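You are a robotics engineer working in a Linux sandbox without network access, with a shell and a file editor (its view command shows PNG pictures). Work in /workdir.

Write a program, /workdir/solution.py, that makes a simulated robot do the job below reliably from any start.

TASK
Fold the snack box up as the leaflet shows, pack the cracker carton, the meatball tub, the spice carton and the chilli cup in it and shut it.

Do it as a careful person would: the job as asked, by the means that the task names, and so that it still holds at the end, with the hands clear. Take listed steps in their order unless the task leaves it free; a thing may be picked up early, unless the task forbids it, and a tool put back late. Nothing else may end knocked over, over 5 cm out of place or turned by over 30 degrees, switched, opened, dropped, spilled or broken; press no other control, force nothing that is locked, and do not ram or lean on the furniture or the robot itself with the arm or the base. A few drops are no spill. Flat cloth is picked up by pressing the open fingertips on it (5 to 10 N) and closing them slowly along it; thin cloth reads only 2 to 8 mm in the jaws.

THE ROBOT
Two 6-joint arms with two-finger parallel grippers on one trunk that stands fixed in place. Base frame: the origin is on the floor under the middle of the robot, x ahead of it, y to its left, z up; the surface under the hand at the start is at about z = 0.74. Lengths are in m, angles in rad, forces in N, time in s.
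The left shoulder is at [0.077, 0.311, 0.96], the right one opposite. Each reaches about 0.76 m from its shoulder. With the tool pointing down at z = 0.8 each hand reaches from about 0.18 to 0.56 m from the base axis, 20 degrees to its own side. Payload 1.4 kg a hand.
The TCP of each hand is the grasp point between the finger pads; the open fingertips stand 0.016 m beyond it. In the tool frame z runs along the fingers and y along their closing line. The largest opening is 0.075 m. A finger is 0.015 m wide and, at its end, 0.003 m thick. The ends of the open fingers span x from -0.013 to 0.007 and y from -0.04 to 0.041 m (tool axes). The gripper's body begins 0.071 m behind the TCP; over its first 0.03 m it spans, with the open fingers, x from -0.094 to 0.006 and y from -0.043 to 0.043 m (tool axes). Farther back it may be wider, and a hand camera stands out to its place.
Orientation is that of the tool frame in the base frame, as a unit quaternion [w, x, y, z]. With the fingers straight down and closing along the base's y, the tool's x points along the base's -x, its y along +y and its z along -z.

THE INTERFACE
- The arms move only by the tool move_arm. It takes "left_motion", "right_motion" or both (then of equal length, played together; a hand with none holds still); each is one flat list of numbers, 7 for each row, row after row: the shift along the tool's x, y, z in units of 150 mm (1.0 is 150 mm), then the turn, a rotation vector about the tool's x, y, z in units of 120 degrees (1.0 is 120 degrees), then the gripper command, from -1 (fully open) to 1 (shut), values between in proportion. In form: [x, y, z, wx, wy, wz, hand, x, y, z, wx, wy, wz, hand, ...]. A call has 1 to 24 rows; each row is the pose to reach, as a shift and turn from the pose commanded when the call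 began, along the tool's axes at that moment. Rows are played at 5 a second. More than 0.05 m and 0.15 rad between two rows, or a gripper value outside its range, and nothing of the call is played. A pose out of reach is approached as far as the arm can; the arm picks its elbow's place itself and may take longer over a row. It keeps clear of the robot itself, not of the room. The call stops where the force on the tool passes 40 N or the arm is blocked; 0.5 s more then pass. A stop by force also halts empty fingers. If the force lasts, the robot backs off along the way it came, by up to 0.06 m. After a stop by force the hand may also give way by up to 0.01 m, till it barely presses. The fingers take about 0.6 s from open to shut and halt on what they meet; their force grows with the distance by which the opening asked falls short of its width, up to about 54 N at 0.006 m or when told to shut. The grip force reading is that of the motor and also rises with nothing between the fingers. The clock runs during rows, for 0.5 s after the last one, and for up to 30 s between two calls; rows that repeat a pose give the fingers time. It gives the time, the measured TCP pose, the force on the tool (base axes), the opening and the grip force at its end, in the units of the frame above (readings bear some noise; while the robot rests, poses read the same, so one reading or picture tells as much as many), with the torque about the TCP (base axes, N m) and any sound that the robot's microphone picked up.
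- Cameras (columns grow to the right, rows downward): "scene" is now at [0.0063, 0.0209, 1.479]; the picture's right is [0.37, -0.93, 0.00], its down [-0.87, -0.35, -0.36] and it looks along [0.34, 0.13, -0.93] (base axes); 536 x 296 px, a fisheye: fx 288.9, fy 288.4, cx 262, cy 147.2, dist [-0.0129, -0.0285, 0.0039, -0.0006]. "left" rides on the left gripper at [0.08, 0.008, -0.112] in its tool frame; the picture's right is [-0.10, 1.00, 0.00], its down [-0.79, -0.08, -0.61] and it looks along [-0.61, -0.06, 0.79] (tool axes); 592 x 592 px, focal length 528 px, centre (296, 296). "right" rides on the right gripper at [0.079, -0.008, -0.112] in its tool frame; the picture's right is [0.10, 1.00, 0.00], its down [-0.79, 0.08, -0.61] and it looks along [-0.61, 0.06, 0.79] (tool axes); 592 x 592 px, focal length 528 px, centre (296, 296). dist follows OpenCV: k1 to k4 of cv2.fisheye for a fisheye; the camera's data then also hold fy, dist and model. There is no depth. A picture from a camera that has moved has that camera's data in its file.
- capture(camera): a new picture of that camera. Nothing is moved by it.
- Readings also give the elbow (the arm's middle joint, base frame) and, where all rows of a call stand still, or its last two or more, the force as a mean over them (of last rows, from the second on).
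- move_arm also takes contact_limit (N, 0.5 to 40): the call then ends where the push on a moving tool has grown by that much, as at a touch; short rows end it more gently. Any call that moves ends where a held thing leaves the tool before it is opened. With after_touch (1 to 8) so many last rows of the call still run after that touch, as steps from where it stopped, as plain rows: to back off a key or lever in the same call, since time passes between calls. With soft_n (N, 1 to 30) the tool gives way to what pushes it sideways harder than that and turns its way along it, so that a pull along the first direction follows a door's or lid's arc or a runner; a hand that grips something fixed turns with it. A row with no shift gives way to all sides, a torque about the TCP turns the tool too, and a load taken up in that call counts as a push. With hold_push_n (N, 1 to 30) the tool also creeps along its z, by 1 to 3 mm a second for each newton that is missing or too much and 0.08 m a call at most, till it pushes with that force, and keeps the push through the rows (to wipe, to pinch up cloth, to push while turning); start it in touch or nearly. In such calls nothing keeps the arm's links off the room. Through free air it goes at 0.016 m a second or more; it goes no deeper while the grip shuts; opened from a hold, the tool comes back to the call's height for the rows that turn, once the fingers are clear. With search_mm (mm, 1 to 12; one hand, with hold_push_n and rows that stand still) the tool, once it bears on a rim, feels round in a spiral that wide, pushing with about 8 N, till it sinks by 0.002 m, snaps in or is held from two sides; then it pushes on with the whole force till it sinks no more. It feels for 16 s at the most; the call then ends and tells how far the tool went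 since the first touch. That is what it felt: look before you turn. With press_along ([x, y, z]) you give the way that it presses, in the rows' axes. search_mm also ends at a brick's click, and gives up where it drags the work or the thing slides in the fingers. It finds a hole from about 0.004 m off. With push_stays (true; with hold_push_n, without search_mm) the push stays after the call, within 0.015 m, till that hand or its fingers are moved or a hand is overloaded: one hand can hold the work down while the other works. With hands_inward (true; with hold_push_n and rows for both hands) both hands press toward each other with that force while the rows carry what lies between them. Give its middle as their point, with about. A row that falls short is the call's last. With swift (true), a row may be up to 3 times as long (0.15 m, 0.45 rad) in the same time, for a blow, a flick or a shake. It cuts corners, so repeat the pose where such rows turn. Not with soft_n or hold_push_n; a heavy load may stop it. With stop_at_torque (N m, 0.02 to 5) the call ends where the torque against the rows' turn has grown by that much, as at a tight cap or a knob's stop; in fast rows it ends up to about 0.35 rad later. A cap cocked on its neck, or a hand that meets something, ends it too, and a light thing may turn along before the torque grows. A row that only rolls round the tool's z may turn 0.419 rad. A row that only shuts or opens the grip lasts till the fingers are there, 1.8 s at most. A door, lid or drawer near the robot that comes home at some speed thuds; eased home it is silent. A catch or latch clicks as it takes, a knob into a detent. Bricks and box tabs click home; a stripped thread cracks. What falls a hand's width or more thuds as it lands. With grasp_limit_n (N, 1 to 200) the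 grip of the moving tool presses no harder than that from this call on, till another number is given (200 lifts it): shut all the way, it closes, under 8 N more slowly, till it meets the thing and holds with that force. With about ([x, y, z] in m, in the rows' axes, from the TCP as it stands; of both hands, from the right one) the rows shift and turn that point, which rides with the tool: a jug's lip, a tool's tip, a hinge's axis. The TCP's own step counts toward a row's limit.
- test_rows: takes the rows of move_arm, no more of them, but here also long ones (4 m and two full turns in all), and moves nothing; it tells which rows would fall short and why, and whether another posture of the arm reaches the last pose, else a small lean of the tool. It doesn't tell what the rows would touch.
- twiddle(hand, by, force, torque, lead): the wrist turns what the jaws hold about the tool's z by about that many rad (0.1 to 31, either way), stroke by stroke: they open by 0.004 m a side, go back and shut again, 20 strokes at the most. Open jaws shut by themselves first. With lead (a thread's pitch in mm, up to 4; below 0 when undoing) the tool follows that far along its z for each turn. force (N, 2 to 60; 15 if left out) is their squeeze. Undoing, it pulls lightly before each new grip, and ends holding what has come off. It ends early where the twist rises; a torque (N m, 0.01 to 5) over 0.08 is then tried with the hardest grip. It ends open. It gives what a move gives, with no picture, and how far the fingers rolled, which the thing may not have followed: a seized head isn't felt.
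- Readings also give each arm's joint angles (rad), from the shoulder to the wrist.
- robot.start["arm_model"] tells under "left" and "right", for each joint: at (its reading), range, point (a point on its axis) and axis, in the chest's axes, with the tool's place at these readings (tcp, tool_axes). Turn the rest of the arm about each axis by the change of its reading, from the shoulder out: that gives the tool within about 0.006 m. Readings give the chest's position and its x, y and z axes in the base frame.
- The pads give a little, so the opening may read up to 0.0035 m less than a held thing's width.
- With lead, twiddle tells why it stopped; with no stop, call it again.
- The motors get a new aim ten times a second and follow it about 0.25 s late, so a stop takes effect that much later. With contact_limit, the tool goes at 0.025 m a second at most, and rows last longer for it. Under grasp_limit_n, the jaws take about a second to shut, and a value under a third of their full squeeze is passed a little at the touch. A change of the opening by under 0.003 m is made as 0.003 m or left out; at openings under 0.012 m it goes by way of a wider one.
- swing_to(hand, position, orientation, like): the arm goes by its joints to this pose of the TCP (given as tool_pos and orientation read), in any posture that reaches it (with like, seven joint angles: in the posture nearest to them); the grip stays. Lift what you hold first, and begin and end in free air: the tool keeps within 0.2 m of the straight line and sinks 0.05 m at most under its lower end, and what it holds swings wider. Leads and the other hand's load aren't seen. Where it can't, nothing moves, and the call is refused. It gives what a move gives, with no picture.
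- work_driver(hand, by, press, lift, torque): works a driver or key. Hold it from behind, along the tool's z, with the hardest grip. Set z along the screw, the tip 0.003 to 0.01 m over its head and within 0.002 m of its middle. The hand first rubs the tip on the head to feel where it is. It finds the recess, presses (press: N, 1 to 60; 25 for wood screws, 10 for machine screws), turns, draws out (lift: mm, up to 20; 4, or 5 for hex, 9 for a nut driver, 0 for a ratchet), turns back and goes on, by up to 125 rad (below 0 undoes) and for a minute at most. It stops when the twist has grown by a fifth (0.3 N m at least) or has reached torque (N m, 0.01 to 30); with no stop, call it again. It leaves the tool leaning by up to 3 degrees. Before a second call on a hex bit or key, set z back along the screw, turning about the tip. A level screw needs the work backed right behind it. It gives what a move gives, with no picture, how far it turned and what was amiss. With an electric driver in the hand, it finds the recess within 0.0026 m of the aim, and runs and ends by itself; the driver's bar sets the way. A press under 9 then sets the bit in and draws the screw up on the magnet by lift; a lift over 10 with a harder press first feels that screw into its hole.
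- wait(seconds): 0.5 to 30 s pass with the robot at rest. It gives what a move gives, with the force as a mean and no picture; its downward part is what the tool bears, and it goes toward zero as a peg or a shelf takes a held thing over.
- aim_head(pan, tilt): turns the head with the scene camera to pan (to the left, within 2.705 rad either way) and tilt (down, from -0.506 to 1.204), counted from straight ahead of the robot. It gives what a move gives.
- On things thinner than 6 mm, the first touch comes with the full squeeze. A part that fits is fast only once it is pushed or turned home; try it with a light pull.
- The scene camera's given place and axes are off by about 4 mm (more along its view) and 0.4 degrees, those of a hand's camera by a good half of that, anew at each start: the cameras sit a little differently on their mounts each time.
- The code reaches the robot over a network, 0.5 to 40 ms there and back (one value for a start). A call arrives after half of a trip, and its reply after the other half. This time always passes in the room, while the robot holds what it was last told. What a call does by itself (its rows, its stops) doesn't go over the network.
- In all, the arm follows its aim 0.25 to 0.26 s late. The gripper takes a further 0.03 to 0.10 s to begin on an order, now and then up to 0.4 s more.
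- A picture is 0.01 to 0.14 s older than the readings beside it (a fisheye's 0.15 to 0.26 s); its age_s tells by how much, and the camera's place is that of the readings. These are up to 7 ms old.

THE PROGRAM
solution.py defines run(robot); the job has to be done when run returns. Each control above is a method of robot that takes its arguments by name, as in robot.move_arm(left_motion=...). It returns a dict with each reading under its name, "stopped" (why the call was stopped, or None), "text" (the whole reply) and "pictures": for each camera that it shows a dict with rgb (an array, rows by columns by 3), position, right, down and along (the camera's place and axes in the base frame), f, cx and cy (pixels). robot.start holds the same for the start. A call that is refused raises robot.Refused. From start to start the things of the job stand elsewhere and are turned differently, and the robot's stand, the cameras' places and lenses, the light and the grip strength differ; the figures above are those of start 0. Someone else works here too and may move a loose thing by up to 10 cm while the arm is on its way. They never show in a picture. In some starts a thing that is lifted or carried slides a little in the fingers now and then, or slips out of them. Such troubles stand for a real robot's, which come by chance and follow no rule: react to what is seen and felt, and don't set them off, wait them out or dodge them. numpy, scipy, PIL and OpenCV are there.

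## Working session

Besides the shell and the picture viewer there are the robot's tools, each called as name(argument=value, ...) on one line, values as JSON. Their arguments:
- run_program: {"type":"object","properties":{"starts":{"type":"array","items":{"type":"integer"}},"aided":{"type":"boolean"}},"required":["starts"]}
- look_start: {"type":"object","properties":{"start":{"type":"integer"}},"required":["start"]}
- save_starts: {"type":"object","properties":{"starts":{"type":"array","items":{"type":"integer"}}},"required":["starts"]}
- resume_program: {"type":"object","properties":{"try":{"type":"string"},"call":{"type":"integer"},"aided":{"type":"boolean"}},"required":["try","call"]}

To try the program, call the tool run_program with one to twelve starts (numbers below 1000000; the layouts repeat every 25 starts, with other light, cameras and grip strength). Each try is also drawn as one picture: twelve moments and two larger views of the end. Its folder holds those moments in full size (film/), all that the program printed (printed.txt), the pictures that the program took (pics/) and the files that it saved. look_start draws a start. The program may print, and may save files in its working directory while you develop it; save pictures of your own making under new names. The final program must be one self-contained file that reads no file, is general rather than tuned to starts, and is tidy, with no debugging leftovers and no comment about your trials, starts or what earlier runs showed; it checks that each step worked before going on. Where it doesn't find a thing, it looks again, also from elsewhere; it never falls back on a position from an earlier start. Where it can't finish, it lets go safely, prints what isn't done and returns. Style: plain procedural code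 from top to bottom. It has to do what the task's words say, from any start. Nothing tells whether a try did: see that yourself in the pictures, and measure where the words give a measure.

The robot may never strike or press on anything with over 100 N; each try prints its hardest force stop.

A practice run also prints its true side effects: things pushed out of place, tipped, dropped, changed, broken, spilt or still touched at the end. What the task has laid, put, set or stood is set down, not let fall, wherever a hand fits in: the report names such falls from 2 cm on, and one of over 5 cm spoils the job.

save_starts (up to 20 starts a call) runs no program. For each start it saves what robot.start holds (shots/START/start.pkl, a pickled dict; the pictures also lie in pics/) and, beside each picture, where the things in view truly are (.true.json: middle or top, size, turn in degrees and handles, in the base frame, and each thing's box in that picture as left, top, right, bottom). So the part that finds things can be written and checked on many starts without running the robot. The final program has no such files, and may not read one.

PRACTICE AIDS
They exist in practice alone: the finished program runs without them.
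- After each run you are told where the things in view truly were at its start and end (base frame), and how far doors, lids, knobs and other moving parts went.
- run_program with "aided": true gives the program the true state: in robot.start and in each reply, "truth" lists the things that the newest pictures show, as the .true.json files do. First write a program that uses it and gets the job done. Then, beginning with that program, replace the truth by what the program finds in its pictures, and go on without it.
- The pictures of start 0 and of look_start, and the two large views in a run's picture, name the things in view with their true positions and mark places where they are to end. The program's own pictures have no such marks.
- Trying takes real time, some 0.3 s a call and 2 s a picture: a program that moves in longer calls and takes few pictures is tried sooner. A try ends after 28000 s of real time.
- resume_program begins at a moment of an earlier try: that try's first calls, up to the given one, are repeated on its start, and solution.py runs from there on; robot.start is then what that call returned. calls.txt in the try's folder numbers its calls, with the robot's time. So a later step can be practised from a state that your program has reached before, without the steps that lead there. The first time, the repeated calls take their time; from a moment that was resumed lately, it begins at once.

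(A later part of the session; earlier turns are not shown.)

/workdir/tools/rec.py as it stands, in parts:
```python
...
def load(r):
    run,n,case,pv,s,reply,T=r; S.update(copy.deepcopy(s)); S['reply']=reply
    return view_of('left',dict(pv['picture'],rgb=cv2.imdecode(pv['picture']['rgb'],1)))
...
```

```bash
cd /workdir && cat src/g_hold.py src/j_shut.py
```

```text
# ------------------------------------------------------------------ holding and shifting the box

OUTER, INNER = 1, -1


def box_in_place():
    """Whether the head still sees the box's edges, both those along and those across, where it saw them last."""
    view, (nudge, shown) = snap("scene"), S["seen"]
    view["nudge"] = nudge
    match_card(view, 6)
    along_x = abs(np.einsum("nij,nj->ni", placed_panels()[0][RIM_PANEL], np.cross(RIM_OUT, Z)) @ heading(S["box"][2])) > 0.7
    counts = (support([view], shown & way, False) for way in (along_x, ~along_x))
    return all(found > 0.55 * expected - 4 for found, expected in counts)


def arrive(hand, goal):
    """Come through free air to an aim by the box, and see that the box is still where it was."""
    if abs(read_width(hand) - goal["width"]) > 4:
        set_jaws(hand, goal["width"])
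    swing(hand, goal, rest=2)
    if not box_in_place():
        raise Trouble("the box is not where it was")


def press(hand, spot, axes, down, inward=0.0):
    """Come down on a spot of the box lightly with the fingertips, then bear on it, down and away from the front."""
    goal, force = at(spot, axes), rot(Z, S["box"][2]) @ vec(0, -inward, -down)
    arrive(hand, moved(goal, 45 * Z))
    move(hand, [moved(goal, 15 * Z)])
    move(hand, [moved(goal, -3 * Z), moved(goal, -3 * Z, force=force)], step=5)
    move(hand, [dict(goal, tip=read_tip(hand), force=force)])
    if np.linalg.norm(read_tip(hand) - goal["tip"]) > 20:
        raise Trouble("the " + hand + " hand slipped off the box")


def ease(hand, goal):
    """Zero where an aim leaves the arm enough room to its limits and the trunk, else less."""
    return min(0, spare(hand, goal) - 0.15, (trunk_room(hand, joints_for(hand, goal), goal["width"]) - 20) / 200)


def reaching(spot, toward, by, roll=0):
    """The left tool's axes for a spot of the box, leant by so much, or otherwise where its reach or the trunk needs it."""
    leans = [lean(toward, angle, roll) for angle in (*range(by, 50, 3), *range(by, -21, -3))]
    return max(leans, key=lambda axes: ease("left", at(spot, axes)))


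def hold_front():
    """The left hand holds the box down by its flat front wall."""
    press("left", (0, 95, 2), reaching((0, 95, 2), 115, 32), 14)


def hold_wall_top():
    """The left hand holds the box down by the top of its rolled front wall."""
    press("left", (0, 75.5, 53), tilted(-12, 35), 12, 2.5)


def hold_under_lid():
    """The same with the hand laid back, out of the lid's way."""
    press("left", (10, 74, 53), tilted(-12, 50), 16, 2.5)


def hold_wall():
    """The left hand grips the rolled front wall and bears down on it."""
    goal = at((5, 78, 28), tilted(-28, 0), 35)
    arrive("left", moved(goal, 60 * Z))
    move("left", [goal, dict(goal, width=15)])
    move("left", [dict(goal, width=9, squeeze=9)], rest=3, grasp_limit_n=25)
    move("left", [dict(goal, width=9, squeeze=9, force=-8 * Z)])


def let_go(hand):
    """Take the load off a hand where it stands, open what it grips and draw it back."""
    goal, width = S["aim"][hand], read_width(hand)
    here = aim(read_tip(hand), goal["axes"], width)
    if goal["force"].any():
        move(hand, [dict(here, width=goal["width"], squeeze=goal["squeeze"])], step=15)
    if goal["squeeze"] or (width > 1 and S["reply"][hand + "_grasp_force"] > 3):
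        here = dict(here, width=min(OPEN, width + 20))
        move(hand, [here], rest=2)
    move(hand, [moved(backed(here, 3), 3 * Z), moved(backed(here, 25), 25 * Z)], step=15)


def with_box(place):
    """The way along which the right hand goes with the box to a new place; the box is then taken to be there."""
    first, goal, way = S["box"], S["aim"]["right"], []
    held = dict(goal, tip=to_box(goal["tip"]), axes=rot(Z, -first[2]) @ goal["axes"])
    for S["box"] in np.linspace(first, place, 3 + int(np.linalg.norm((place - first) * [1, 1, 4]) / 10)):
        way.append(at(**held))
    return {"right": way}


def hooked(ear, tip, tilt, width, which, down=0.0, squeeze=0):
    """An aim for the outer or inner fingertip at a back ear. ear: its end of the box and which way round the hand is."""
    s, flip = ear
    return at(tip, lean(0, -s * tilt, 90 - 90 * flip), width, s * flip * which, (0, 0, -down), squeeze)


def beside_ear(ear, out, z, down=0):
    return hooked(ear, (ear[0] * out, -104, z), -4, 66, OUTER, down)


def catch_ear(ear, hold=None):
    """One fingertip feels for the flat back ear's outer edge, the other slides into the slit beside it. Tells where that is."""
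    s, finger = ear[0], ear[0] * ear[1]
    arrive("right", beside_ear(ear, 145, 60))
    if hold:
        hold()
    move("right", [beside_ear(ear, 145, 22)], rest=2, grasp_limit_n=7.5)
    move("right", [beside_ear(ear, 145, 1), beside_ear(ear, 145, 0, 3)], step=4)
    floor, feeling = to_box(read_tip("right", finger))[2], rot(Z, S["box"][2]) @ vec(-s * (2 if hold else 1), 0, -2)
    work({"right": [dict(beside_ear(ear, 138, floor), force=feeling)]}, firm=3, close=3)
    outer = vec(*to_box(read_tip("right", finger))[:2], floor)
    closing = zip(np.r_[np.arange(66, 42, -2.5), 43.5, 43.5, 43.5], [-3.5, -2.7, -1.9, -1, 0] + [1] * 8, [2, 5, 9] + [12] * 10)
    play({"right": [hooked(ear, outer, -4, 66, OUTER, 3, 66)]
          + [hooked(ear, outer + [-s * width, 0, 2], tilt, width, INNER, down, width) for width, tilt, down in closing]})
    inner = vec(*to_box(read_tip("right", finger))[:2], floor) - 43 * s * X
    for _ in range(4):
        if read_width("right") > 41:
            move("right", [hooked(ear, inner, 1, 43, INNER, 9, 43)], step=4, rest=2, grasp_limit_n=22)
        if read_width("right") < 43.5:
            break
    if not 41 < read_width("right") < 44:
        raise Trouble("the fingertips did not catch the back ear")
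    inner = vec(*to_box(read_tip("right", -finger))[:2], floor + 1)
    move("right", [hooked(ear, inner, 6, 43, INNER, 12, 43)], turn=3)
    return inner


def slide(ear, place):
    """Draw the blank over the table by a flat back ear."""
    move("right", [hooked(ear, catch_ear(ear) + 2 * Z, 6, 43, INNER, 0, 43)], rest=1)
    play(with_box(place))
    inner = to_box(read_tip("right", -ear[0] * ear[1]))
    move("right", [hooked(ear, inner, 6, 55, INNER)], rest=2)
    move("right", [backed(S["aim"]["right"], 50)], step=10)


def side_grip(end, y=0, leaning=0, height=25):
    s = ENDS[end]
    return end + " side", (s * (90.5 + height), y), 90 + s * (90 + leaning), -s


def take(grip, force, room=45, opening=30, hold=None):
    """Pinch a panel with the right hand; first the left one takes hold of the box, if it is to."""
    arrive("right", backed(pinching(grip, width=opening), room))
    if hold:
        hold()
    move("right", [pinching(grip, width=opening)], step=20)
    for _ in range(3):
        move("right", [pinching(grip)], rest=3, grasp_limit_n=force)
        if read_width("right") < 4:
            return
    raise Trouble("the jaws did not close on the " + grip[0])


def carry(grip, place):
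    """Move the box by an upright side."""
    take(grip, 30)
    play(with_box(place))
    let_go("right")


def handles():
    """The ways to move the box: the step, what it takes hold of, the aims at which it does so and lets go, and its drawback."""
    for end, s in ENDS.items():
        side = S["angles"][end + " side"]
        if side > 60:
            for leaning in (0, 30, -30):
                grip = side_grip(end, 10, leaning, 30)
                yield carry, grip, pinching(grip, width=30), pinching(grip, width=22), abs(leaning) / 300
        elif side < 10 and S["angles"][end + " back ear"] < 10:
            for ear in ((s, 1), (s, -1)):
                yield slide, ear, beside_ear(ear, 145, 0), hooked(ear, (95 * s, -104, 3), 6, 43, INNER), 0.02


def shift_box(place):
    """Move the box to this place by what is the easiest to reach."""
    first, options = S["box"], []

    def comfort(goal):
        card, (middles, radii) = card_points(), arm_balls("right", joints_for("right", goal), goal["width"], true=True)
        things = KDTree(np.vstack([*S["things"].values(), card[card[:, 2] > TABLE + 60]]))
        return min(ease("right", goal), ((things.query(middles)[0] - radii).min() - 25) / 100)

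    S["box"] = place
    leaving = [comfort(goal) for _, _, _, goal, _ in handles()]
    S["box"] = first
    for (step, handle, goal, _, drawback), later in zip(handles(), leaving):
        on_table = 0 if step is carry else (goal["tip"][0] - S["edge"] - 15) / 100
        options.append((min(comfort(goal), later, on_table) - drawback, step, handle))
    if not options:
        raise Trouble("there is nothing to move the box by")
    _, step, handle = max(options, key=lambda option: option[0])
    step(handle, place)


# ------------------------------------------------------------------ shutting


def behind_wall(angle, by, width, out, force=(0, 0, 0)):
    """The aim that has the right hand's lower finger on the back wall's outside, so far out from its foot."""
    tip = on_panel("back wall", (-10, -BASE_Y - out, -2), {"back wall": angle})
    return at(tip, rot(X, by) @ tilted(-15, 0), width, -1, force)


def lower_lid():
    """One finger pushes the back wall upright, then the other brings the lid down till its wings are inside."""
    now = S["angles"]["back wall"]
    arrive("right", moved(behind_wall(now, 57, 8, 43), (0, -45, 8)))
    hold_under_lid()
    move("right", [moved(behind_wall(now, 57, 8, 43), -15 * Y)], step=10)
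    angles = np.linspace(now, 90, 9)[1:]
    shove("right", [behind_wall(angle, 57 + min(9, (angle - now) / 4), 8, 43, (0, 0.5, up))
                    for angle, up in zip(angles, np.interp(angles, (55, 80), (-0.125, 0.07)))], 10, close=2)
    push = min(8, np.linalg.norm(S["aim"]["right"]["force"]))
    for by, width, out, up in ((66, 22, 43, 1.2), (64, 38, 41, 0), (55, 46, 39, -2),
                               (48, 54, 38, -3), (42, 60, 38, -3), (36, 62, 38, -3)):
        play(braced("right", [behind_wall(90, by, width, out, (0, push, up))]))
    if to_box(read_tip("right", -1))[1] < -103:
        raise Trouble("the lid does not come down")
    move("right", [at((-12, -85, 35), rot(X, 38) @ tilted(-15, 0), 64, -1, 1.5 * Y)])
    here = to_box(read_tip("left"))
    move("left", [at(spot, tilted(-10, 50)) for spot in (here, here + (0, 6, 6), (-12, 115, 70), (-12, 110, 100))], step=12)


def shut_lid():
    """The left finger bends the flap in behind the front wall and guides it down while the right hand presses the lid."""
    behind = at((-12, -85, 35), rot(X, 38) @ tilted(-15, 0), 64, -1)

    def on_lid(z, by, forward, down):
        return at((-12, -84 + 68 * np.cos(np.radians(by)), z), rot(X, by) @ tilted(-15, 0), 68, 1, (0, forward, -down))

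    if S["angles"]["back wall"] < 65:
        lower_lid()
    else:
        arrive("right", moved(behind, (0, -25, 25)))
        arrive("left", at((-12, 120, 110), tilted(-10, 50)))
        move("right", [behind], step=8)
    S["angles"].update({"back wall": 86, "lid": 72})
    for y, z, by in ((92, 94, 50), (84, 86, 50), (74, 81, 48), (64, 79, 43), (56, 78, 38), (54, 70, 33)):
        work({"left": [at((-12, y, z), tilted(-10, by))], "right": [behind]}, firm=4.5, close=3)
    push, steep = min(4, read_push("left") @ rot(Z, S["box"][2]) @ -Y), tilted(-10, 33)
    for low, z, by, down in ((62, 68, 34, 2), (56, 62, 30, 5), (52, 58, 28, 7), (50, 55, 26, 9)):
        play({"left": [at((-12, 57, low), steep, force=-push * Y)], "right": [on_lid(z, by, push, down)]})
    if to_box(read_tip("right", 1))[2] > 66:
        move("right", [on_lid(72, 34, 0, 0), behind], step=8)
        move("left", [at((-12, y, z), steep) for y, z in ((57, 70), (85, 85), (120, 100))], step=10)
        raise Trouble("the flap does not go in")
    inside = to_box(read_tip("left"))[1]
    for share, z in ((0.5, 52), (0, 58), (0, 68)):
        play({"left": [at((-12, 76 + share * (inside - 76), z), steep, force=-share * push * Y)],
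              "right": [on_lid(53, 26, share * push, 9)]})
    move("left", [at((0, 95, 100), steep)], step=12)
    move("left", [over_flap(105)])
    move("left", [over_flap(70), over_flap(60, 4)], step=6)
    S["angles"].update(SHUT)
    easy = dict(S["aim"]["right"], force=0 * Z)
    move("right", [easy, moved(easy, (0, -12, 10)), moved(easy, (0, -40, 60))], step=12)
    press_home()


def over_flap(z, down=0):
    return at((0, 56, z), tilted(-10, 30), force=-down * Z)


def press_home():
    """Press on the lid's front till it is down; easing off in between frees a flap that stands on the goods."""
    for _ in range(3):
        move("left", [over_flap(52, 10)], step=6, rest=1)
        S["home"] = to_box(read_tip("left"))[2] < 53
        if S["home"]:
            break
        move("left", [over_flap(80), over_flap(70), over_flap(60, 4)], step=6)
    let_go("left")


def press_lid():
    arrive("left", over_flap(115))
    move("left", [over_flap(85), over_flap(60, 4)], step=8)
    S["angles"].update(SHUT)
    press_home()


def lid_covers_goods():
    """Whether the head sees card, but for the lid's print, all over the box's opening."""
    view, opening = snap("scene"), np.moveaxis(np.mgrid[-75:76:5, -65:66:5, 53:54], 0, -1)[:, :, 0]
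    return sample(np.float32(card_mask(view)), project(view, from_box(opening))).mean() > 0.72
```

```bash
cd /workdir && sed -n 36,60p runs/131_start67/calls.txt; echo; sed -n 176,196p runs/131_start69/calls.txt; echo; sed -n 405,420p runs/131_start67/calls.txt; echo;  sed -n 828,850p runs/131_start67/calls.txt; cat exp2/dev.py
```

```text
36 92.5 s capture
37 99.2 s move_arm
38 100.4 s move_arm
39 100.4 s capture
40 101.7 s move_arm
41 106.3 s move_arm
42 106.4 s capture
43 107.7 s move_arm
44 109.7 s move_arm
45 110.4 s move_arm
46 111.1 s move_arm
47 111.9 s move_arm
48 115.2 s move_arm
49 116.4 s move_arm
50 117.1 s swing_to
51 117.9 s swing_to
52 119.2 s move_arm
53 120.3 s move_arm
54 121.7 s move_arm
55 122.8 s move_arm
56 127.0 s move_arm
57 127.1 s capture
58 129.4 s move_arm
59 133.9 s move_arm
60 133.9 s capture

176 391.7 s capture
177 397.1 s move_arm
178 397.8 s move_arm
179 397.8 s capture
180 398.8 s move_arm
181 400.7 s move_arm
182 401.4 s move_arm
183 402.8 s move_arm
184 404.7 s move_arm
185 405.4 s move_arm
186 406.1 s move_arm
187 409.4 s move_arm
188 410.6 s move_arm
189 411.3 s swing_to
190 412.0 s swing_to
191 413.2 s move_arm
192 414.3 s move_arm
193 415.6 s move_arm
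194 416.7 s move_arm
195 418.1 s move_arm
196 423.2 s move_arm

405 844.2 s move_arm
406 845.2 s move_arm
407 846.1 s move_arm
408 846.9 s move_arm
409 848.1 s move_arm
410 849.4 s move_arm
411 850.2 s move_arm
412 851.4 s move_arm
413 852.2 s move_arm
414 853.8 s move_arm
415 854.5 s swing_to
416 855.3 s swing_to
417 856.2 s move_arm
418 858.0 s move_arm
419 859.1 s move_arm
420 860.0 s move_arm

828 1798.0 s move_arm
829 1799.5 s move_arm
830 1802.1 s move_arm
831 1802.1 s capture
832 1806.2 s move_arm
833 1806.3 s capture
834 1808.6 s move_arm
835 1812.6 s move_arm
836 1812.6 s capture
837 1814.8 s move_arm
838 1817.3 s move_arm
839 1820.2 s move_arm
840 1820.9 s swing_to
841 1821.7 s swing_to
842 1823.0 s move_arm
843 1824.4 s move_arm
844 1827.3 s move_arm
845 1828.5 s move_arm
846 1828.5 s capture
847 1837.4 s move_arm
848 1838.6 s move_arm
849 1838.6 s capture
850 1841.2 s move_arm
"""dev harness: loads src/*.py into one namespace, logs calls with the truth, saves state after every look"""
import sys,glob,pickle,copy,traceback,time,os
for _f in sorted(glob.glob('/workdir/src/*.py')): exec(compile(open(_f).read(),_f,'exec'),globals())
np.set_printoptions(precision=1,suppress=True,linewidth=200)
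D={}
NM={'Sf':'far side','Sn':'near side','Eff':'far front ear','Efn':'near front ear','FW':'front wall','WT':'wall top','IW':'inner wall','Ebf':'far back ear','Ebn':'near back ear','BW':'back wall','L':'lid','Wf':'far wing','Wn':'near wing','LF':'flap'}
AB={v:k for k,v in NM.items()}
SH={'right side':'Sn','left side':'Sf','right front ear':'Efn','left front ear':'Eff','right back ear':'Ebn','left back ear':'Ebf','front wall':'FW','wall top':'WT','inner wall':'IW','back wall':'BW','lid':'L','lid flap':'LF','right lid wing':'Wn','left lid wing':'Wf'}
def true_angles(T=None): T=T or D['truth']; return {NM[v]:T['snack box '+k]['now'] for k,v in SH.items() if 'snack box '+k in T}
def true_box(T=None): b=(T or D['truth'])['snack box']; return vec(b['centre'][0]*1000,b['centre'][1]*1000,wrap(b['yaw']-180))
def where():
    return '>'.join(f'{f.name}:{f.lineno}' for f in traceback.extract_stack() if '/src/' in f.filename and f.name not in('move','play','run','attempt','fold','fold_up','call','get_ready'))
def state(T=None):
    T=T or D['truth']
    if 'snack box' not in T: return ''
    A=true_angles(T); return ' '.join(f'{k}={A[v]:.0f}' for k,v in NM.items() if abs(A.get(v,0))>0.6)+' box %.0f %.0f y%.0f'%tuple(true_box(T))+' z%.0f t%s'%(T['snack box']['centre'][2]*1000-741,T['snack box']['tilt'])
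_call=call
def call(name,**a):
    r=_call(name,**a); D['n']+=1
    for t in r.get('truth',[]): D['truth'][t['name']]=t
    e={k:v for k,v in r.items() if k not in('pictures','arm_model','truth','text')}; e.update(n=D['n'],name=name,truth=dict(D['truth']),where=where(),sent0=dict(S.get('sent',{})),args=a)
    if name=='move_arm':
        try: e['hands']={h:(to_box(read_tip(h)),to_box(read_tip(h,1)),to_box(read_tip(h,-1)),read_width(h),r[h+'_grasp_force']) for h in HANDS}; e['moved']=[h for h in HANDS if h+'_motion' in a]
        except KeyError: pass
    if name=='capture': D['last']=r['pictures'][a['camera']]
    D['log'].append(e)
    if name in('move_arm','swing_to','wait'):
        for l in r['text'].split('\n'):
            if l and not l.startswith(('left_','right_','chest','head','time_s','left joints','right joints','truth','stops so far')): print('\n  >>',D['n'],e['where'],l[:110])
    return r
_play=play
def play(ways,*a,**k):
    _play(ways,*a,**k)
    if D['log']: D['log'][-1]['push']={h:(read_push(h,S['aim'][h]['finger'])@rot(Z,S['box'][2]),to_box(S['aim'][h]['tip']),S['aim'][h]['finger']) for h in HANDS}
def plain(): return copy.deepcopy({k:v for k,v in S.items() if k not in('robot','reply')})
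def mark(tag=''):
    D['marks'][D['n']]=(plain(),{k:v for k,v in S['reply'].items() if k not in('pictures','text','truth')},dict(D['truth']),D['fold'])
def pack_view(v): return dict(camera=v['camera'],picture=dict(v['lens'],rgb=cv2.imencode('.png',v['lens']['rgb'])[1]),clear=np.packbits(v['clear']))
_fit=fit_box
def fit_box(views,doubtful):
    s=plain(); ok=_fit(views,doubtful)
    if not os.environ.get('DRY'): pickle.dump((s,[pack_view(v) for v in views],doubtful,dict(D['truth'])),open('fit%03d.pkl'%D['n'],'wb'))
    if not ok: print('  fit not borne out',len(views),support(views),[(AB[n],support(views,rims_of(family(n)))) for n in doubtful])
    return ok
_look=look
def look(doubtful=(),before=None):
    t=time.time()
    try: _look(doubtful,before)
    except Trouble as e:
        if not D['truth'] or not D['cheat']: raise
        print('  LOOK FAILED',e)
    if D['truth']:
        A=true_angles(); err={AB[n]:round(S['angles'][n]-A[n]) for n in A if abs(S['angles'][n]-A[n])>3}
        off=S['box']-true_box()-(S.get('gauge',0))
        print(D['n'],'t=%.0f'%S['reply']['time_s'],state(),'| off',off,err or '','%.0fs'%(time.time()-t))
        if D['cheat'] and S['calibrated']:
            S['angles'].update({n:A[n] for n in A if abs(S['angles'][n]-A[n])>6})
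            if (abs(off)>[8,8,3]).any(): print('  CHEAT pose'); S['box']=true_box()+S.get('gauge',0)
    else: print(D['n'],'t=%.0f'%S['reply']['time_s'],' '.join(f"{k}={S['angles'][v]:.0f}" for k,v in NM.items() if abs(S['angles'][v])>2),'box',S['box'])
    mark()
_cal=calibrate
def calibrate(h,c):
    t=time.time(); v=_cal(h,c); e=S['errors'][h]
    if D['truth']: S['gauge']=S['box']-true_box()
    print(D['n'],'cal',h,len(v),support(v),'joints',np.degrees(e[:6]),'base',e[12:15],'lag',np.degrees(S['lag'][h]).round(2),'nudge %.2f'%np.std([x['nudge'][:3] for x in v]),'%.0fs'%(time.time()-t))
_survey=survey
def survey():
    _survey(); L=S['things']['leaflet']; print(D['n'],'survey edge',S['edge'],'board low %.0f'%S['board'][:,1].min(),'leaflet',L[0,:2],L[-41,:2],'box',S['box'],state()); mark()
_attempt=attempt
def attempt(panels,step,*a):
    key=(step.__name__,str(a)); D['tries'][key]=D['tries'].get(key,0)+1
    if step.__name__ not in('shift_box',) and D['tries'][key]>D['most']: raise Trouble('dev: too many tries of %s'%(key,))
    print('#',D['n'],step.__name__,*[np.round(x) if isinstance(x,np.ndarray) else x for x in a],end=' '); return _attempt(panels,step,*a)
_fold=fold
def fold(panel,*a):
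    D['fold']+=1
    if D['stop'] and D['stop']==a[2].__name__: raise Trouble('dev stop')
    if S['angles']['inner wall']<90 or 'front' not in panel: _fold(panel,*a)
def good_truth(name): t=D['truth'].get(name); return vec(1000*t['centre'][0],1000*t['centre'][1],t['yaw']),round(t['foot_top_z'][0]*1000-740),t['tilt']
_sight=sight
def sight(view,name,near,reach,*a):
    p=_sight(view,name,near,reach,*a); s=match_good(view,name,p,3,floor_at(p),[p[2]])[1] if p is not None else match_good(view,name,near,reach,floor_at(near),range(0,360,10))[1]
    o=''
    if name in D['truth']:
        t,z,tilt=good_truth(name); o='z%d t%s '%(z,tilt)
        if p is not None: e=p-t-S.get('gauge',0); e[2]=wrap(e[2])*(not is_round(name)); o+='err %s'%e
    print(D['n'],'sight',name[:3],'%.2f'%s,o,'' if p is None or floor_at(p)!=CARD else 'in box %s'%to_box(vec(*p[:2],0))[:2]); return p
_pack=pack
def pack(name):
    _pack(name); mark(); print(D['n'],'t=%.0f'%S['reply']['time_s'],'packed',name)
def go(robot,at=None,cheat=True,stop=None,body=None,most=2):
    if not os.environ.get('DRY'): sys.stdout=open('log.txt','w',buffering=1)
    D.update(n=0,log=[],truth={},marks={},fold=0,first=0,cheat=cheat,stop=stop,tries={},most=most); t=time.time(); g=globals()
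    for x in robot.start.get('truth',[]): D['truth'][x['name']]=x
    if at:
        D['marks']={k:v for k,v in pickle.load(open(glob.glob(f'/workdir/runs/{at[0]}*')[0]+'/marks.pkl','rb')).items() if k<=at[1]}
        s,r,D['truth'],D['first']=copy.deepcopy(D['marks'][at[1]]); D['n']=at[1]
        g['begin']=lambda robot:(S.update(goods={}),S.update(s),S.update(robot=robot,reply=robot.start if 'left_tool_pos' in robot.start else r))
        if D['first']: g['get_ready']=lambda:None
    try:
        if body: begin(robot); body()
        else: run(robot)
    except Exception as e: print('FAIL',e,'' if isinstance(e,Trouble) else traceback.format_exc()[-900:])
    finally:
        print('END',D['n'],'t=%.0f'%S['reply']['time_s'],'real %.0fs'%(time.time()-t),state())
        pickle.dump(D['marks'],open('marks.pkl','wb')); pickle.dump(D['log'],open('log.pkl','wb'))
_bip=box_in_place
def box_in_place():
    log=[]; g=globals(); sup=g['support']
    def spy(*a): r=sup(*a); log.append(r); return r
    g['support']=spy
    try: ok=_bip()
    finally: g['support']=sup
    off=(S['box']-true_box()-S.get('gauge',0)) if D['truth'] else 0
    D['log'][-1]['bip']=(ok,log,off)
    if not ok: print('  bip',log,off,end=' ')
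    return ok
_lcg=lid_covers_goods
def lid_covers_goods():
    view=snap('scene'); v=sample(np.float32(card_mask(view)), project(view, from_box(np.moveaxis(np.mgrid[-75:76:5, -65:66:5, 53:54], 0, -1)[:, :, 0]))).mean()
    print(D['n'],'cover %.3f'%v); return _lcg()
```

```bash
cd /workdir && ls runs | sed 's/_.*//' | sort -u | tail -15 | tr '\n' ' '; cat > tools/earf.py <<'E'
import pickle,glob,sys,numpy as np
np.set_printoptions(precision=1,suppress=True,linewidth=220)
rows=[]
for f in sorted(sum([glob.glob(f'/workdir/runs/{r}_*/log.pkl') for r in sys.argv[1:]],[])):
    L=pickle.load(open(f,'rb'))
    for i,e in enumerate(L):
        if e['name']=='move_arm' and e['args'].get('grasp_limit_n')==22 and L[i-1]['args'].get('grasp_limit_n')!=22 and 'catch_ear' in e['where']:
            p=L[i-1]; n=L[i+1]
            if 'hands' not in e or 'hands' not in p: continue
            print(f.split('/')[3],e['n'],e['where'].split('>')[-2][:9],'before F',np.array(p['right_wrist_force']),'w %.1f'%p['hands']['right'][3],p['hands']['right'][0],'| after F',np.array(e['right_wrist_force']),'w %.1f'%e['hands']['right'][3],e['hands']['right'][0],'STOP' if e['stopped'] else '')
E
python3 tools/earf.py 127 128 129 130 | tee tmp/earf.txt | wc -l; grep STOP tmp/earf.txt; head -40 tmp/earf.txt
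```

```text
117 118 119 120 121 122 123 124 125 126 127 128 129 130 131 112
127_start1000 48 slide:133 before F [-3.7  1.5 13.7] w 54.6 [ 110.  -107.6    2.1] | after F [ 3.2 -1.4 11. ] w 14.6 [ 112.2 -108.9    2.7] 
127_start1000 73 slide:133 before F [-3.2  1.8 14.3] w 52.9 [ 111.6 -107.2    2.2] | after F [-3.1  1.6 11. ] w 42.7 [ 113.9 -107.4   -0.3] 
127_start1000 156 lift_side before F [ 2.7 -1.2  7.4] w 53.3 [-110.6 -104.6    1.5] | after F [-0.4 -0.6  9.5] w 42.6 [-113.2 -105.3   -0.5] 
127_start1000 215 lift_side before F [-4.1  1.4 14. ] w 54.9 [ 111.9 -104.2    0.7] | after F [-1.2  1.2  9.4] w 42.8 [ 115.8 -106.4   -1.1] 
127_start1003 45 slide:133 before F [1.1 0.8 0.1] w 42.8 [-116.2 -104.2    3.1] | after F [-2.8  0.7  7.3] w 42.6 [-115.6 -104.     2. ] 
127_start1003 125 lift_side before F [2.4 0.3 6.3] w 46.5 [-115.4 -104.4    2.7] | after F [-3.4 -0.9 11.4] w 42.6 [-115.7 -103.9    0.6] 
127_start1003 200 lift_side before F [-2.8 -0.1 12.9] w 55.2 [ 110.8 -104.7    1.4] | after F [ 4.9 -1.  10.1] w 42.6 [ 115.1 -104.8   -0.6] 
127_start1009 46 slide:133 before F [2.3 0.8 8.2] w 51.8 [-115.5 -105.7    2.5] | after F [-1.2 -0.2  8.6] w 42.5 [-117.4 -106.3    0.4] 
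127_start1009 124 lift_side before F [3.5 0.3 7.9] w 51.8 [-114.8 -106.4    2.5] | after F [-0.4  0.3  7.8] w 42.5 [-116.7 -107.2    0.4] 
127_start1009 199 lift_side before F [-2.8  0.2 13.9] w 54.4 [ 109.9 -105.5    1. ] | after F [-2.4 -0.1  8. ] w 42.8 [ 113.6 -107.6   -0.4] 
127_start1011 46 slide:133 before F [ 2.5 -1.8  9.1] w 46.2 [-112.1 -105.4    2.2] | after F [-2.8  1.   9. ] w 42.6 [-113.3 -106.6    0. ] 
127_start1011 127 lift_side before F [2.2 0.7 9.8] w 51.7 [-115.4 -105.3    1.7] | after F [-0.7  1.5 11.4] w 42.6 [-117.9 -106.1   -0.2] 
127_start1011 203 lift_side before F [-4.  -0.1 13.5] w 52.4 [ 110.9 -103.5    0.7] | after F [ 5.5 -2.2  7. ] w 42.8 [ 114.6 -104.9   -0.9] 
127_start1015 45 slide:133 before F [-3.2  2.  13. ] w 54.1 [ 109.4 -104.8   -0.2] | after F [-7.8  3.8  8.5] w 42.6 [ 111.8 -107.5   -1.7] 
127_start1015 126 lift_side before F [3.2 0.8 9.8] w 51.7 [-114.  -105.4    2.9] | after F [2.1 1.  7. ] w 42.6 [-115.8 -106.4    0.9] 
127_start1015 202 lift_side before F [-3.9  0.7 13.4] w 53.4 [ 109.3 -104.6    0.8] | after F [-5.3  1.5  9. ] w 42.6 [ 113.2 -105.2   -0.9] 
127_start1018 47 slide:133 before F [ 1.9 -1.8  9.9] w 51.9 [-113.4 -103.     1.6] | after F [ 0.5 -1.4  8. ] w 42.5 [-115.  -103.6   -0.5] 
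127_start1018 128 lift_side before F [ 3.6 -0.7  8.9] w 47.7 [-114.  -105.3    1.5] | after F [ 0.2 -2.4  8.6] w 42.5 [-114.2 -104.4   -1. ] 
127_start1018 203 lift_side before F [-3.9  0.5 13.6] w 54.5 [ 111.9 -104.5    0.9] | after F [ 1.1 -1.6  9.5] w 42.6 [ 115.7 -104.9   -1.6] 
127_start1020 48 slide:133 before F [-3.8  1.6 12.8] w 54.7 [ 111.3 -104.     1.2] | after F [ 0.  -1.6  6.7] w 42.8 [ 114.3 -104.6    0.2] 
127_start1020 132 lift_side before F [ 2.4 -1.   8.2] w 51.7 [-113.8 -105.3    1.8] | after F [3.1 0.1 7.4] w 42.7 [-115.7 -106.4   -0.6] 
127_start1020 207 lift_side before F [-4.7 -0.2 13.9] w 52.7 [ 110.4 -103.7   -0.2] | after F [-0.9  0.3  9.2] w 42.7 [ 113.5 -104.9   -1.9] 
127_start1023 106 lift_side before F [ 2.  -2.   8.6] w 55.1 [-108.8 -108.7    1.8] | after F [-1.   0.1  7. ] w 42.8 [-112.5 -109.5    1.3] 
127_start1023 181 lift_side before F [-3.3  0.9 12.6] w 55.3 [ 111.5 -105.4    0.2] | after F [ 0.1 -0.7  7.3] w 43.0 [ 115.3 -107.6   -1. ] 
127_start51 48 slide:133 before F [ 2.  -0.5  8.4] w 53.9 [-107.  -107.9    2. ] | after F [-1.1  1.1 10.7] w 42.7 [-110.6 -108.8   -0.3] 
127_start51 130 lift_side before F [2.3 0.  9.6] w 51.9 [-112.6 -106.7    1.5] | after F [-3.1  1.8  7.3] w 42.7 [-115.4 -106.9   -0.4] 
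127_start51 205 lift_side before F [-4.4  0.5 12.7] w 51.9 [ 111.  -105.6    0.3] | after F [ 6.7 -1.4 10.1] w 42.8 [ 113.9 -108.    -1.8] 
127_start52 47 slide:133 before F [3.3 0.1 8.8] w 51.1 [-115.6 -105.2    1.6] | after F [ 1.7 -1.4  8.1] w 42.5 [-118.6 -104.5   -0.7] 
127_start52 127 lift_side before F [ 2.4 -1.   8.8] w 51.8 [-114.2 -104.     1.1] | after F [1.  0.3 4.7] w 42.9 [-116.6 -105.     0.8] 
127_start52 200 lift_side before F [-3.8  0.2 12.9] w 54.0 [ 110.2 -104.2   -1.1] | after F [-2.6 -1.9 12. ] w 43.3 [ 114.4 -104.5   -2.5] 
127_start53 48 slide:133 before F [ 1.9  0.7 -0.1] w 42.8 [-117.5 -104.7    4.2] | after F [-0.8  0.7  4.2] w 42.5 [-118.1 -104.3    2.4] 
127_start53 128 lift_side before F [ 2.1 -0.2  7.3] w 48.9 [-114.7 -103.8    3.2] | after F [ 2.3 -2.3  8.4] w 42.6 [-115.1 -103.7    1.1] 
127_start53 204 lift_side before F [-3.8  0.3 13. ] w 57.8 [ 109.2 -104.6    1.1] | after F [-1.5  0.1  8.7] w 43.3 [ 114.6 -104.7   -0.1] 
127_start60 45 slide:133 before F [-4.3  0.5 13.4] w 55.4 [ 110.8 -103.6   -0.7] | after F [1.9 1.4 9.9] w 36.7 [ 113.1 -104.7    0.6] 
127_start60 66 slide:133 before F [-4.1  1.  12.7] w 57.0 [ 110.1 -105.7   -0.4] | after F [-0.5 -1.4 15.9] w 43.2 [ 113.6 -106.8   -2.4] 
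127_start60 146 lift_side before F [ 2.9 -0.5  8.7] w 50.5 [-114.3 -104.     1. ] | after F [-1.3 -0.2  8.7] w 42.7 [-116.3 -104.5   -1. ] 
127_start60 222 lift_side before F [-4.6  0.7 13.1] w 53.5 [ 111.3 -103.6   -0.2] | after F [-1.  -0.2  7.3] w 42.7 [ 115.1 -103.8   -1.7] 
129_start1001 47 slide:133 before F [ 1.8 -1.2  9.5] w 53.6 [-102.8 -110.3    2.1] | after F [0.8 1.7 5.1] w 43.2 [-106.6 -111.7    1.6] 
129_start1001 125 lift_side before F [ 2.2  1.  11.2] w 54.0 [-112.3 -104.7    2.8] | after F [-0.3  1.7 10. ] w 46.0 [-114.5 -105.1    3.6] 
129_start1001 158 lift_side before F [ 2.7  0.6 11.2] w 55.2 [-109.4 -106.9    3.2] | after F [ 2.6 -0.5  9.8] w 48.2 [-111.9 -106.7    3.4] 
```

```bash
cd /workdir && grep -h -E ">>.*(force on the tool|blocked)" runs/1[0-3][0-9]_*/log.txt | awk '{print $3}' | sed 's/:[0-9]*//g' | sort | uniq -c | sort -rn | head -20; grep -E ">>.*(force on the tool|blocked)" runs/1[0-3][0-9]_*/log.txt | cut -c1-200 | tail -20
```

```text
      3 bring_to>slide>work
      2 bring_to>shift_box>slide>catch_ear
      1 shut_box>shut_lid>lower_lid
      1 shut_box>bring_to>shift_box>carry>take
      1 roll_front_wall>shove
      1 pack_goods>pack>seek>stand_up>take_along
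      1 locate>snap_from>set_jaws
      1 lift_side
      1 fold_sides>raise_side
runs/102_start15/log.txt:  >> 54 bring_to:51>slide:92>work:327 stopped in row 1 (left hand): the arm was blocked (hand on something outside); the commanded pose is now the m
runs/102_start15/log.txt:  >> 87 bring_to:51>slide:92>work:327 stopped in row 1 (left hand): the arm was blocked (hand on something outside); the commanded pose is now the m
runs/102_start15/log.txt:  >> 248 lift_side:26 stopped in row 4 (right hand): the force on the tool passed its limit at 40 N (the readings are from after the
runs/102_start18/log.txt:  >> 511 roll_front_wall:179>shove:349 stopped in row 1 (left hand): the force on the tool passed its limit at 40 N (the readings are from after the 
runs/102_start23/log.txt:  >> 950 shut_box:149>shut_lid:35>lower_lid:21 stopped in row 2 (left hand): the force on the tool passed its limit at 40 N (the readings are from after the 
runs/102_start5/log.txt:  >> 58 bring_to:51>slide:92>work:327 stopped in row 1 (left hand): the arm was blocked (hand on something outside); the commanded pose is now the m
runs/108_start31/log.txt:  >> 1153 shut_box:156>bring_to:50>shift_box:188>carry:152>take:142 stopped in row 3 (right hand): the force on the tool passed its limit at 40 N (the readings are from after 
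runs/108_start36/log.txt:  >> 48 bring_to:50>shift_box:188>slide:125>catch_ear:113 stopped in row 4 (right hand): the force on the tool passed its limit at 40 N (the readings are from after the
runs/110_start22/log.txt:  >> 44 bring_to:53>shift_box:194>slide:131>catch_ear:119 stopped in row 4 (right hand): the force on the tool passed its limit at 40 N (the readings are from after the
runs/110_start22/log.txt:  >> 183 fold_sides:105>raise_side:48 stopped in row 19 (left hand): the arm was blocked (hand on something outside); the commanded pose is now the 
runs/125_start53/log.txt:  >> 81 locate:100>snap_from:56>set_jaws:316 stopped in row 3 (left hand): the force on the tool passed its limit at 40 N (the readings are from after the 
runs/129_start1002/log.txt:  >> 994 pack_goods:163>pack:140>seek:378>stand_up:369>take_along:329 stopped in row 5 (left hand): the force on the tool passed its limit at 40 N (the readings are from aft
```

```bash
cd /workdir && cat > tools/earf2.py <<'E'
import pickle,glob,sys,numpy as np
from scipy.spatial.transform import Rotation as R
np.set_printoptions(precision=1,suppress=True,linewidth=220)
for f,n in (('108_start36',48),('110_start22',44),('127_start1003',200),('127_start1009',46)):
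    L=pickle.load(open(f'/workdir/runs/{f}/log.pkl','rb'))
    print(f)
    for e in L:
        if n-3<=e['n']<=n+1 and e['name']=='move_arm':
            m=np.array(e['args']['right_motion']).reshape(-1,7)
            t=e['truth'].get('snack box')
            print(e['n'],e['where'].split('>')[-1],'F',np.array(e['right_wrist_force']),'g %.1f'%e['right_grasp_force'],'w %.1f'%e['hands']['right'][3],e['hands']['right'][0],e['hands']['right'][1],e['hands']['right'][2],e['stopped'] and e['stopped'][:30], t['centre'],t['tilt'])
            if e['n']==n:
                for r in m: print('     ',r[:3]*150,r[3:6]*120,r[6])
E
python3 tools/earf2.py; python3 tools/earf.py 104 105 106 107 108 109 110 111 127 128 129 130 > tmp/earf.txt; wc -l tmp/earf.txt; grep STOP tmp/earf.txt
```

```text
108_start36
45 work:328 F [-2.3  0.   2. ] g 0.0 w 66.0 [-113.3 -103.     2.6] [ -80.3 -102.8    3.9] [-146.3 -103.2    1.3] None [0.398, -0.169, 0.741] 0
46 work:328 F [-1.4  0.1  0.4] g 0.2 w 66.0 [-110.7 -102.5    3.1] [ -77.8 -102.4    4.7] [-143.7 -102.6    1.4] None [0.398, -0.169, 0.742] 0
47 catch_ear:108 F [ 2.7 -0.7  7.8] g 7.6 w 48.9 [-114.6 -104.     3.2] [ -90.2 -104.     3.5] [-139.1 -103.9    3. ] None [0.398, -0.169, 0.742] 0
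48 catch_ear:113 F [-0.8 -0.8 -0.8] g 17.8 w 42.6 [-115.3 -103.9    1.6] [ -94.  -104.     1.4] [-136.6 -103.8    1.7] stopped in row 4 (right hand): [0.398, -0.169, 0.742] 0
      [0.7 4.2 1.3] [ 0.3  0.3 -0.6] 0.9933333333333333
      [ 1.5 10.7  0.8] [-0.6  0.7 -0.6] 1.0
      [ 1.5 10.7  0.8] [-0.6  0.7 -0.6] 1.0
      [ 1.5 10.7  0.8] [-0.6  0.7 -0.6] 1.0
110_start22
41 catch_ear:109 F [-1.8 -1.   4.7] g 0.0 w 66.0 [ 108.6 -104.7   -0.9] [ 141.5 -104.8   -3.7] [  75.8 -104.7    1.8] None [0.485, -0.117, 0.741] 0
42 work:328 F [ 9.8 -0.7  1.9] g 0.2 w 66.0 [ 107.9 -104.7   -1.1] [ 140.8 -104.7   -3.2] [  74.9 -104.7    0.9] None [0.485, -0.117, 0.741] 0
43 catch_ear:114 F [-5.2 -0.2 11.6] g 5.6 w 51.7 [ 110.6 -107.8   -3.2] [ 136.4 -107.8   -3.6] [  84.8 -107.7   -2.8] None [0.485, -0.117, 0.742] 0
44 catch_ear:119 F [9.4 1.3 0.2] g 17.3 w 42.5 [ 113.  -108.9   -2.2] [ 134.2 -109.1   -2. ] [  91.7 -108.8   -2.3] stopped in row 4 (right hand): [0.483, -0.116, 0.742] 0
      [ 3.3  1.  -8.8] [-1.3  0.8 -0.3] 0.9933333333333333
      [  0.2   3.4 -13.5] [-2.   1.5  0.2] 1.0
      [  0.2   3.4 -13.5] [-2.   1.5  0.2] 1.0
      [  0.2   3.4 -13.5] [-2.   1.5  0.2] 1.0
127_start1003
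197 catch_ear:111 F [-7.3  0.6  5. ] g 0.0 w 66.2 [ 109.1 -103.8    2.2] [ 142.1 -103.9   -0.3] [  76.1 -103.8    4.7] None [0.368, -0.233, 0.742] 0
198 work:338 F [ 6.6 -0.6  1.2] g 0.5 w 66.5 [ 108.1 -105.     1.8] [ 141.3 -105.2   -0.1] [  74.9 -104.9    3.7] None [0.368, -0.233, 0.742] 0
199 catch_ear:116 F [-2.8 -0.1 12.9] g 6.7 w 55.2 [ 110.8 -104.7    1.4] [ 138.4 -104.6    1.1] [  83.2 -104.8    1.6] None [0.368, -0.233, 0.741] 0
200 catch_ear:121 F [ 4.9 -1.  10.1] g 18.7 w 42.6 [ 115.1 -104.8   -0.6] [ 136.4 -104.8   -0.2] [  93.8 -104.7   -0.9] None [0.367, -0.233, 0.742] 0
      [ 0.5 -1.2 -3.6] [-0.6  0.6  0.3] 1.0
      [ 0.5 -1.2 -3.6] [-0.6  0.6  0.3] 1.0
      [ 0.5 -1.2 -3.6] [-0.6  0.6  0.3] 1.0
201 catch_ear:127 F [ 6.2 -0.7  9.4] g 18.4 w 42.6 [ 114.2 -106.6    1.5] [ 135.4 -106.8    3.6] [  93.  -106.5   -0.6] None [0.367, -0.233, 0.741] 0
127_start1009
43 work:338 F [-0.1 -1.8  1.7] g 0.2 w 65.9 [-111.5 -103.4    2.2] [ -78.6 -103.3    3.8] [-144.4 -103.5    0.6] None [0.341, -0.143, 0.742] 0
44 work:338 F [ 1.6 -2.9  1.1] g 0.1 w 65.9 [-111.5 -103.3    2.2] [ -78.6 -103.1    3.8] [-144.4 -103.5    0.6] None [0.341, -0.143, 0.742] 0
45 catch_ear:116 F [2.3 0.8 8.2] g 5.6 w 51.8 [-115.5 -105.7    2.5] [ -89.6 -105.7    2.8] [-141.4 -105.7    2.2] None [0.34, -0.143, 0.742] 0
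46 catch_ear:121 F [-1.2 -0.2  8.6] g 19.9 w 42.5 [-117.4 -106.3    0.4] [ -96.1 -106.2    0.1] [-138.6 -106.4    0.7] None [0.342, -0.143, 0.742] 0
      [0.6 1.2 0.1] [ 0.8  0.8 -0. ] 0.9933333333333333
      [-1.6  9.7  0.2] [-0.9  0.7 -0. ] 1.0
      [-1.6  9.7  0.2] [-0.9  0.7 -0. ] 1.0
      [-1.6  9.7  0.2] [-0.9  0.7 -0. ] 1.0
47 catch_ear:127 F [-2.8  0.1 10. ] g 19.7 w 42.5 [-117.7 -106.1    2.1] [ -96.5 -106.    -0. ] [-138.8 -106.3    4.3] None [0.342, -0.143, 0.742] 0
247 tmp/earf.txt
108_start36 48 slide:125 before F [ 2.7 -0.7  7.8] w 48.9 [-114.6 -104.     3.2] | after F [-0.8 -0.8 -0.8] w 42.6 [-115.3 -103.9    1.6] STOP
110_start22 44 slide:131 before F [-5.2 -0.2 11.6] w 51.7 [ 110.6 -107.8   -3.2] | after F [9.4 1.3 0.2] w 42.5 [ 113.  -108.9   -2.2] STOP
```

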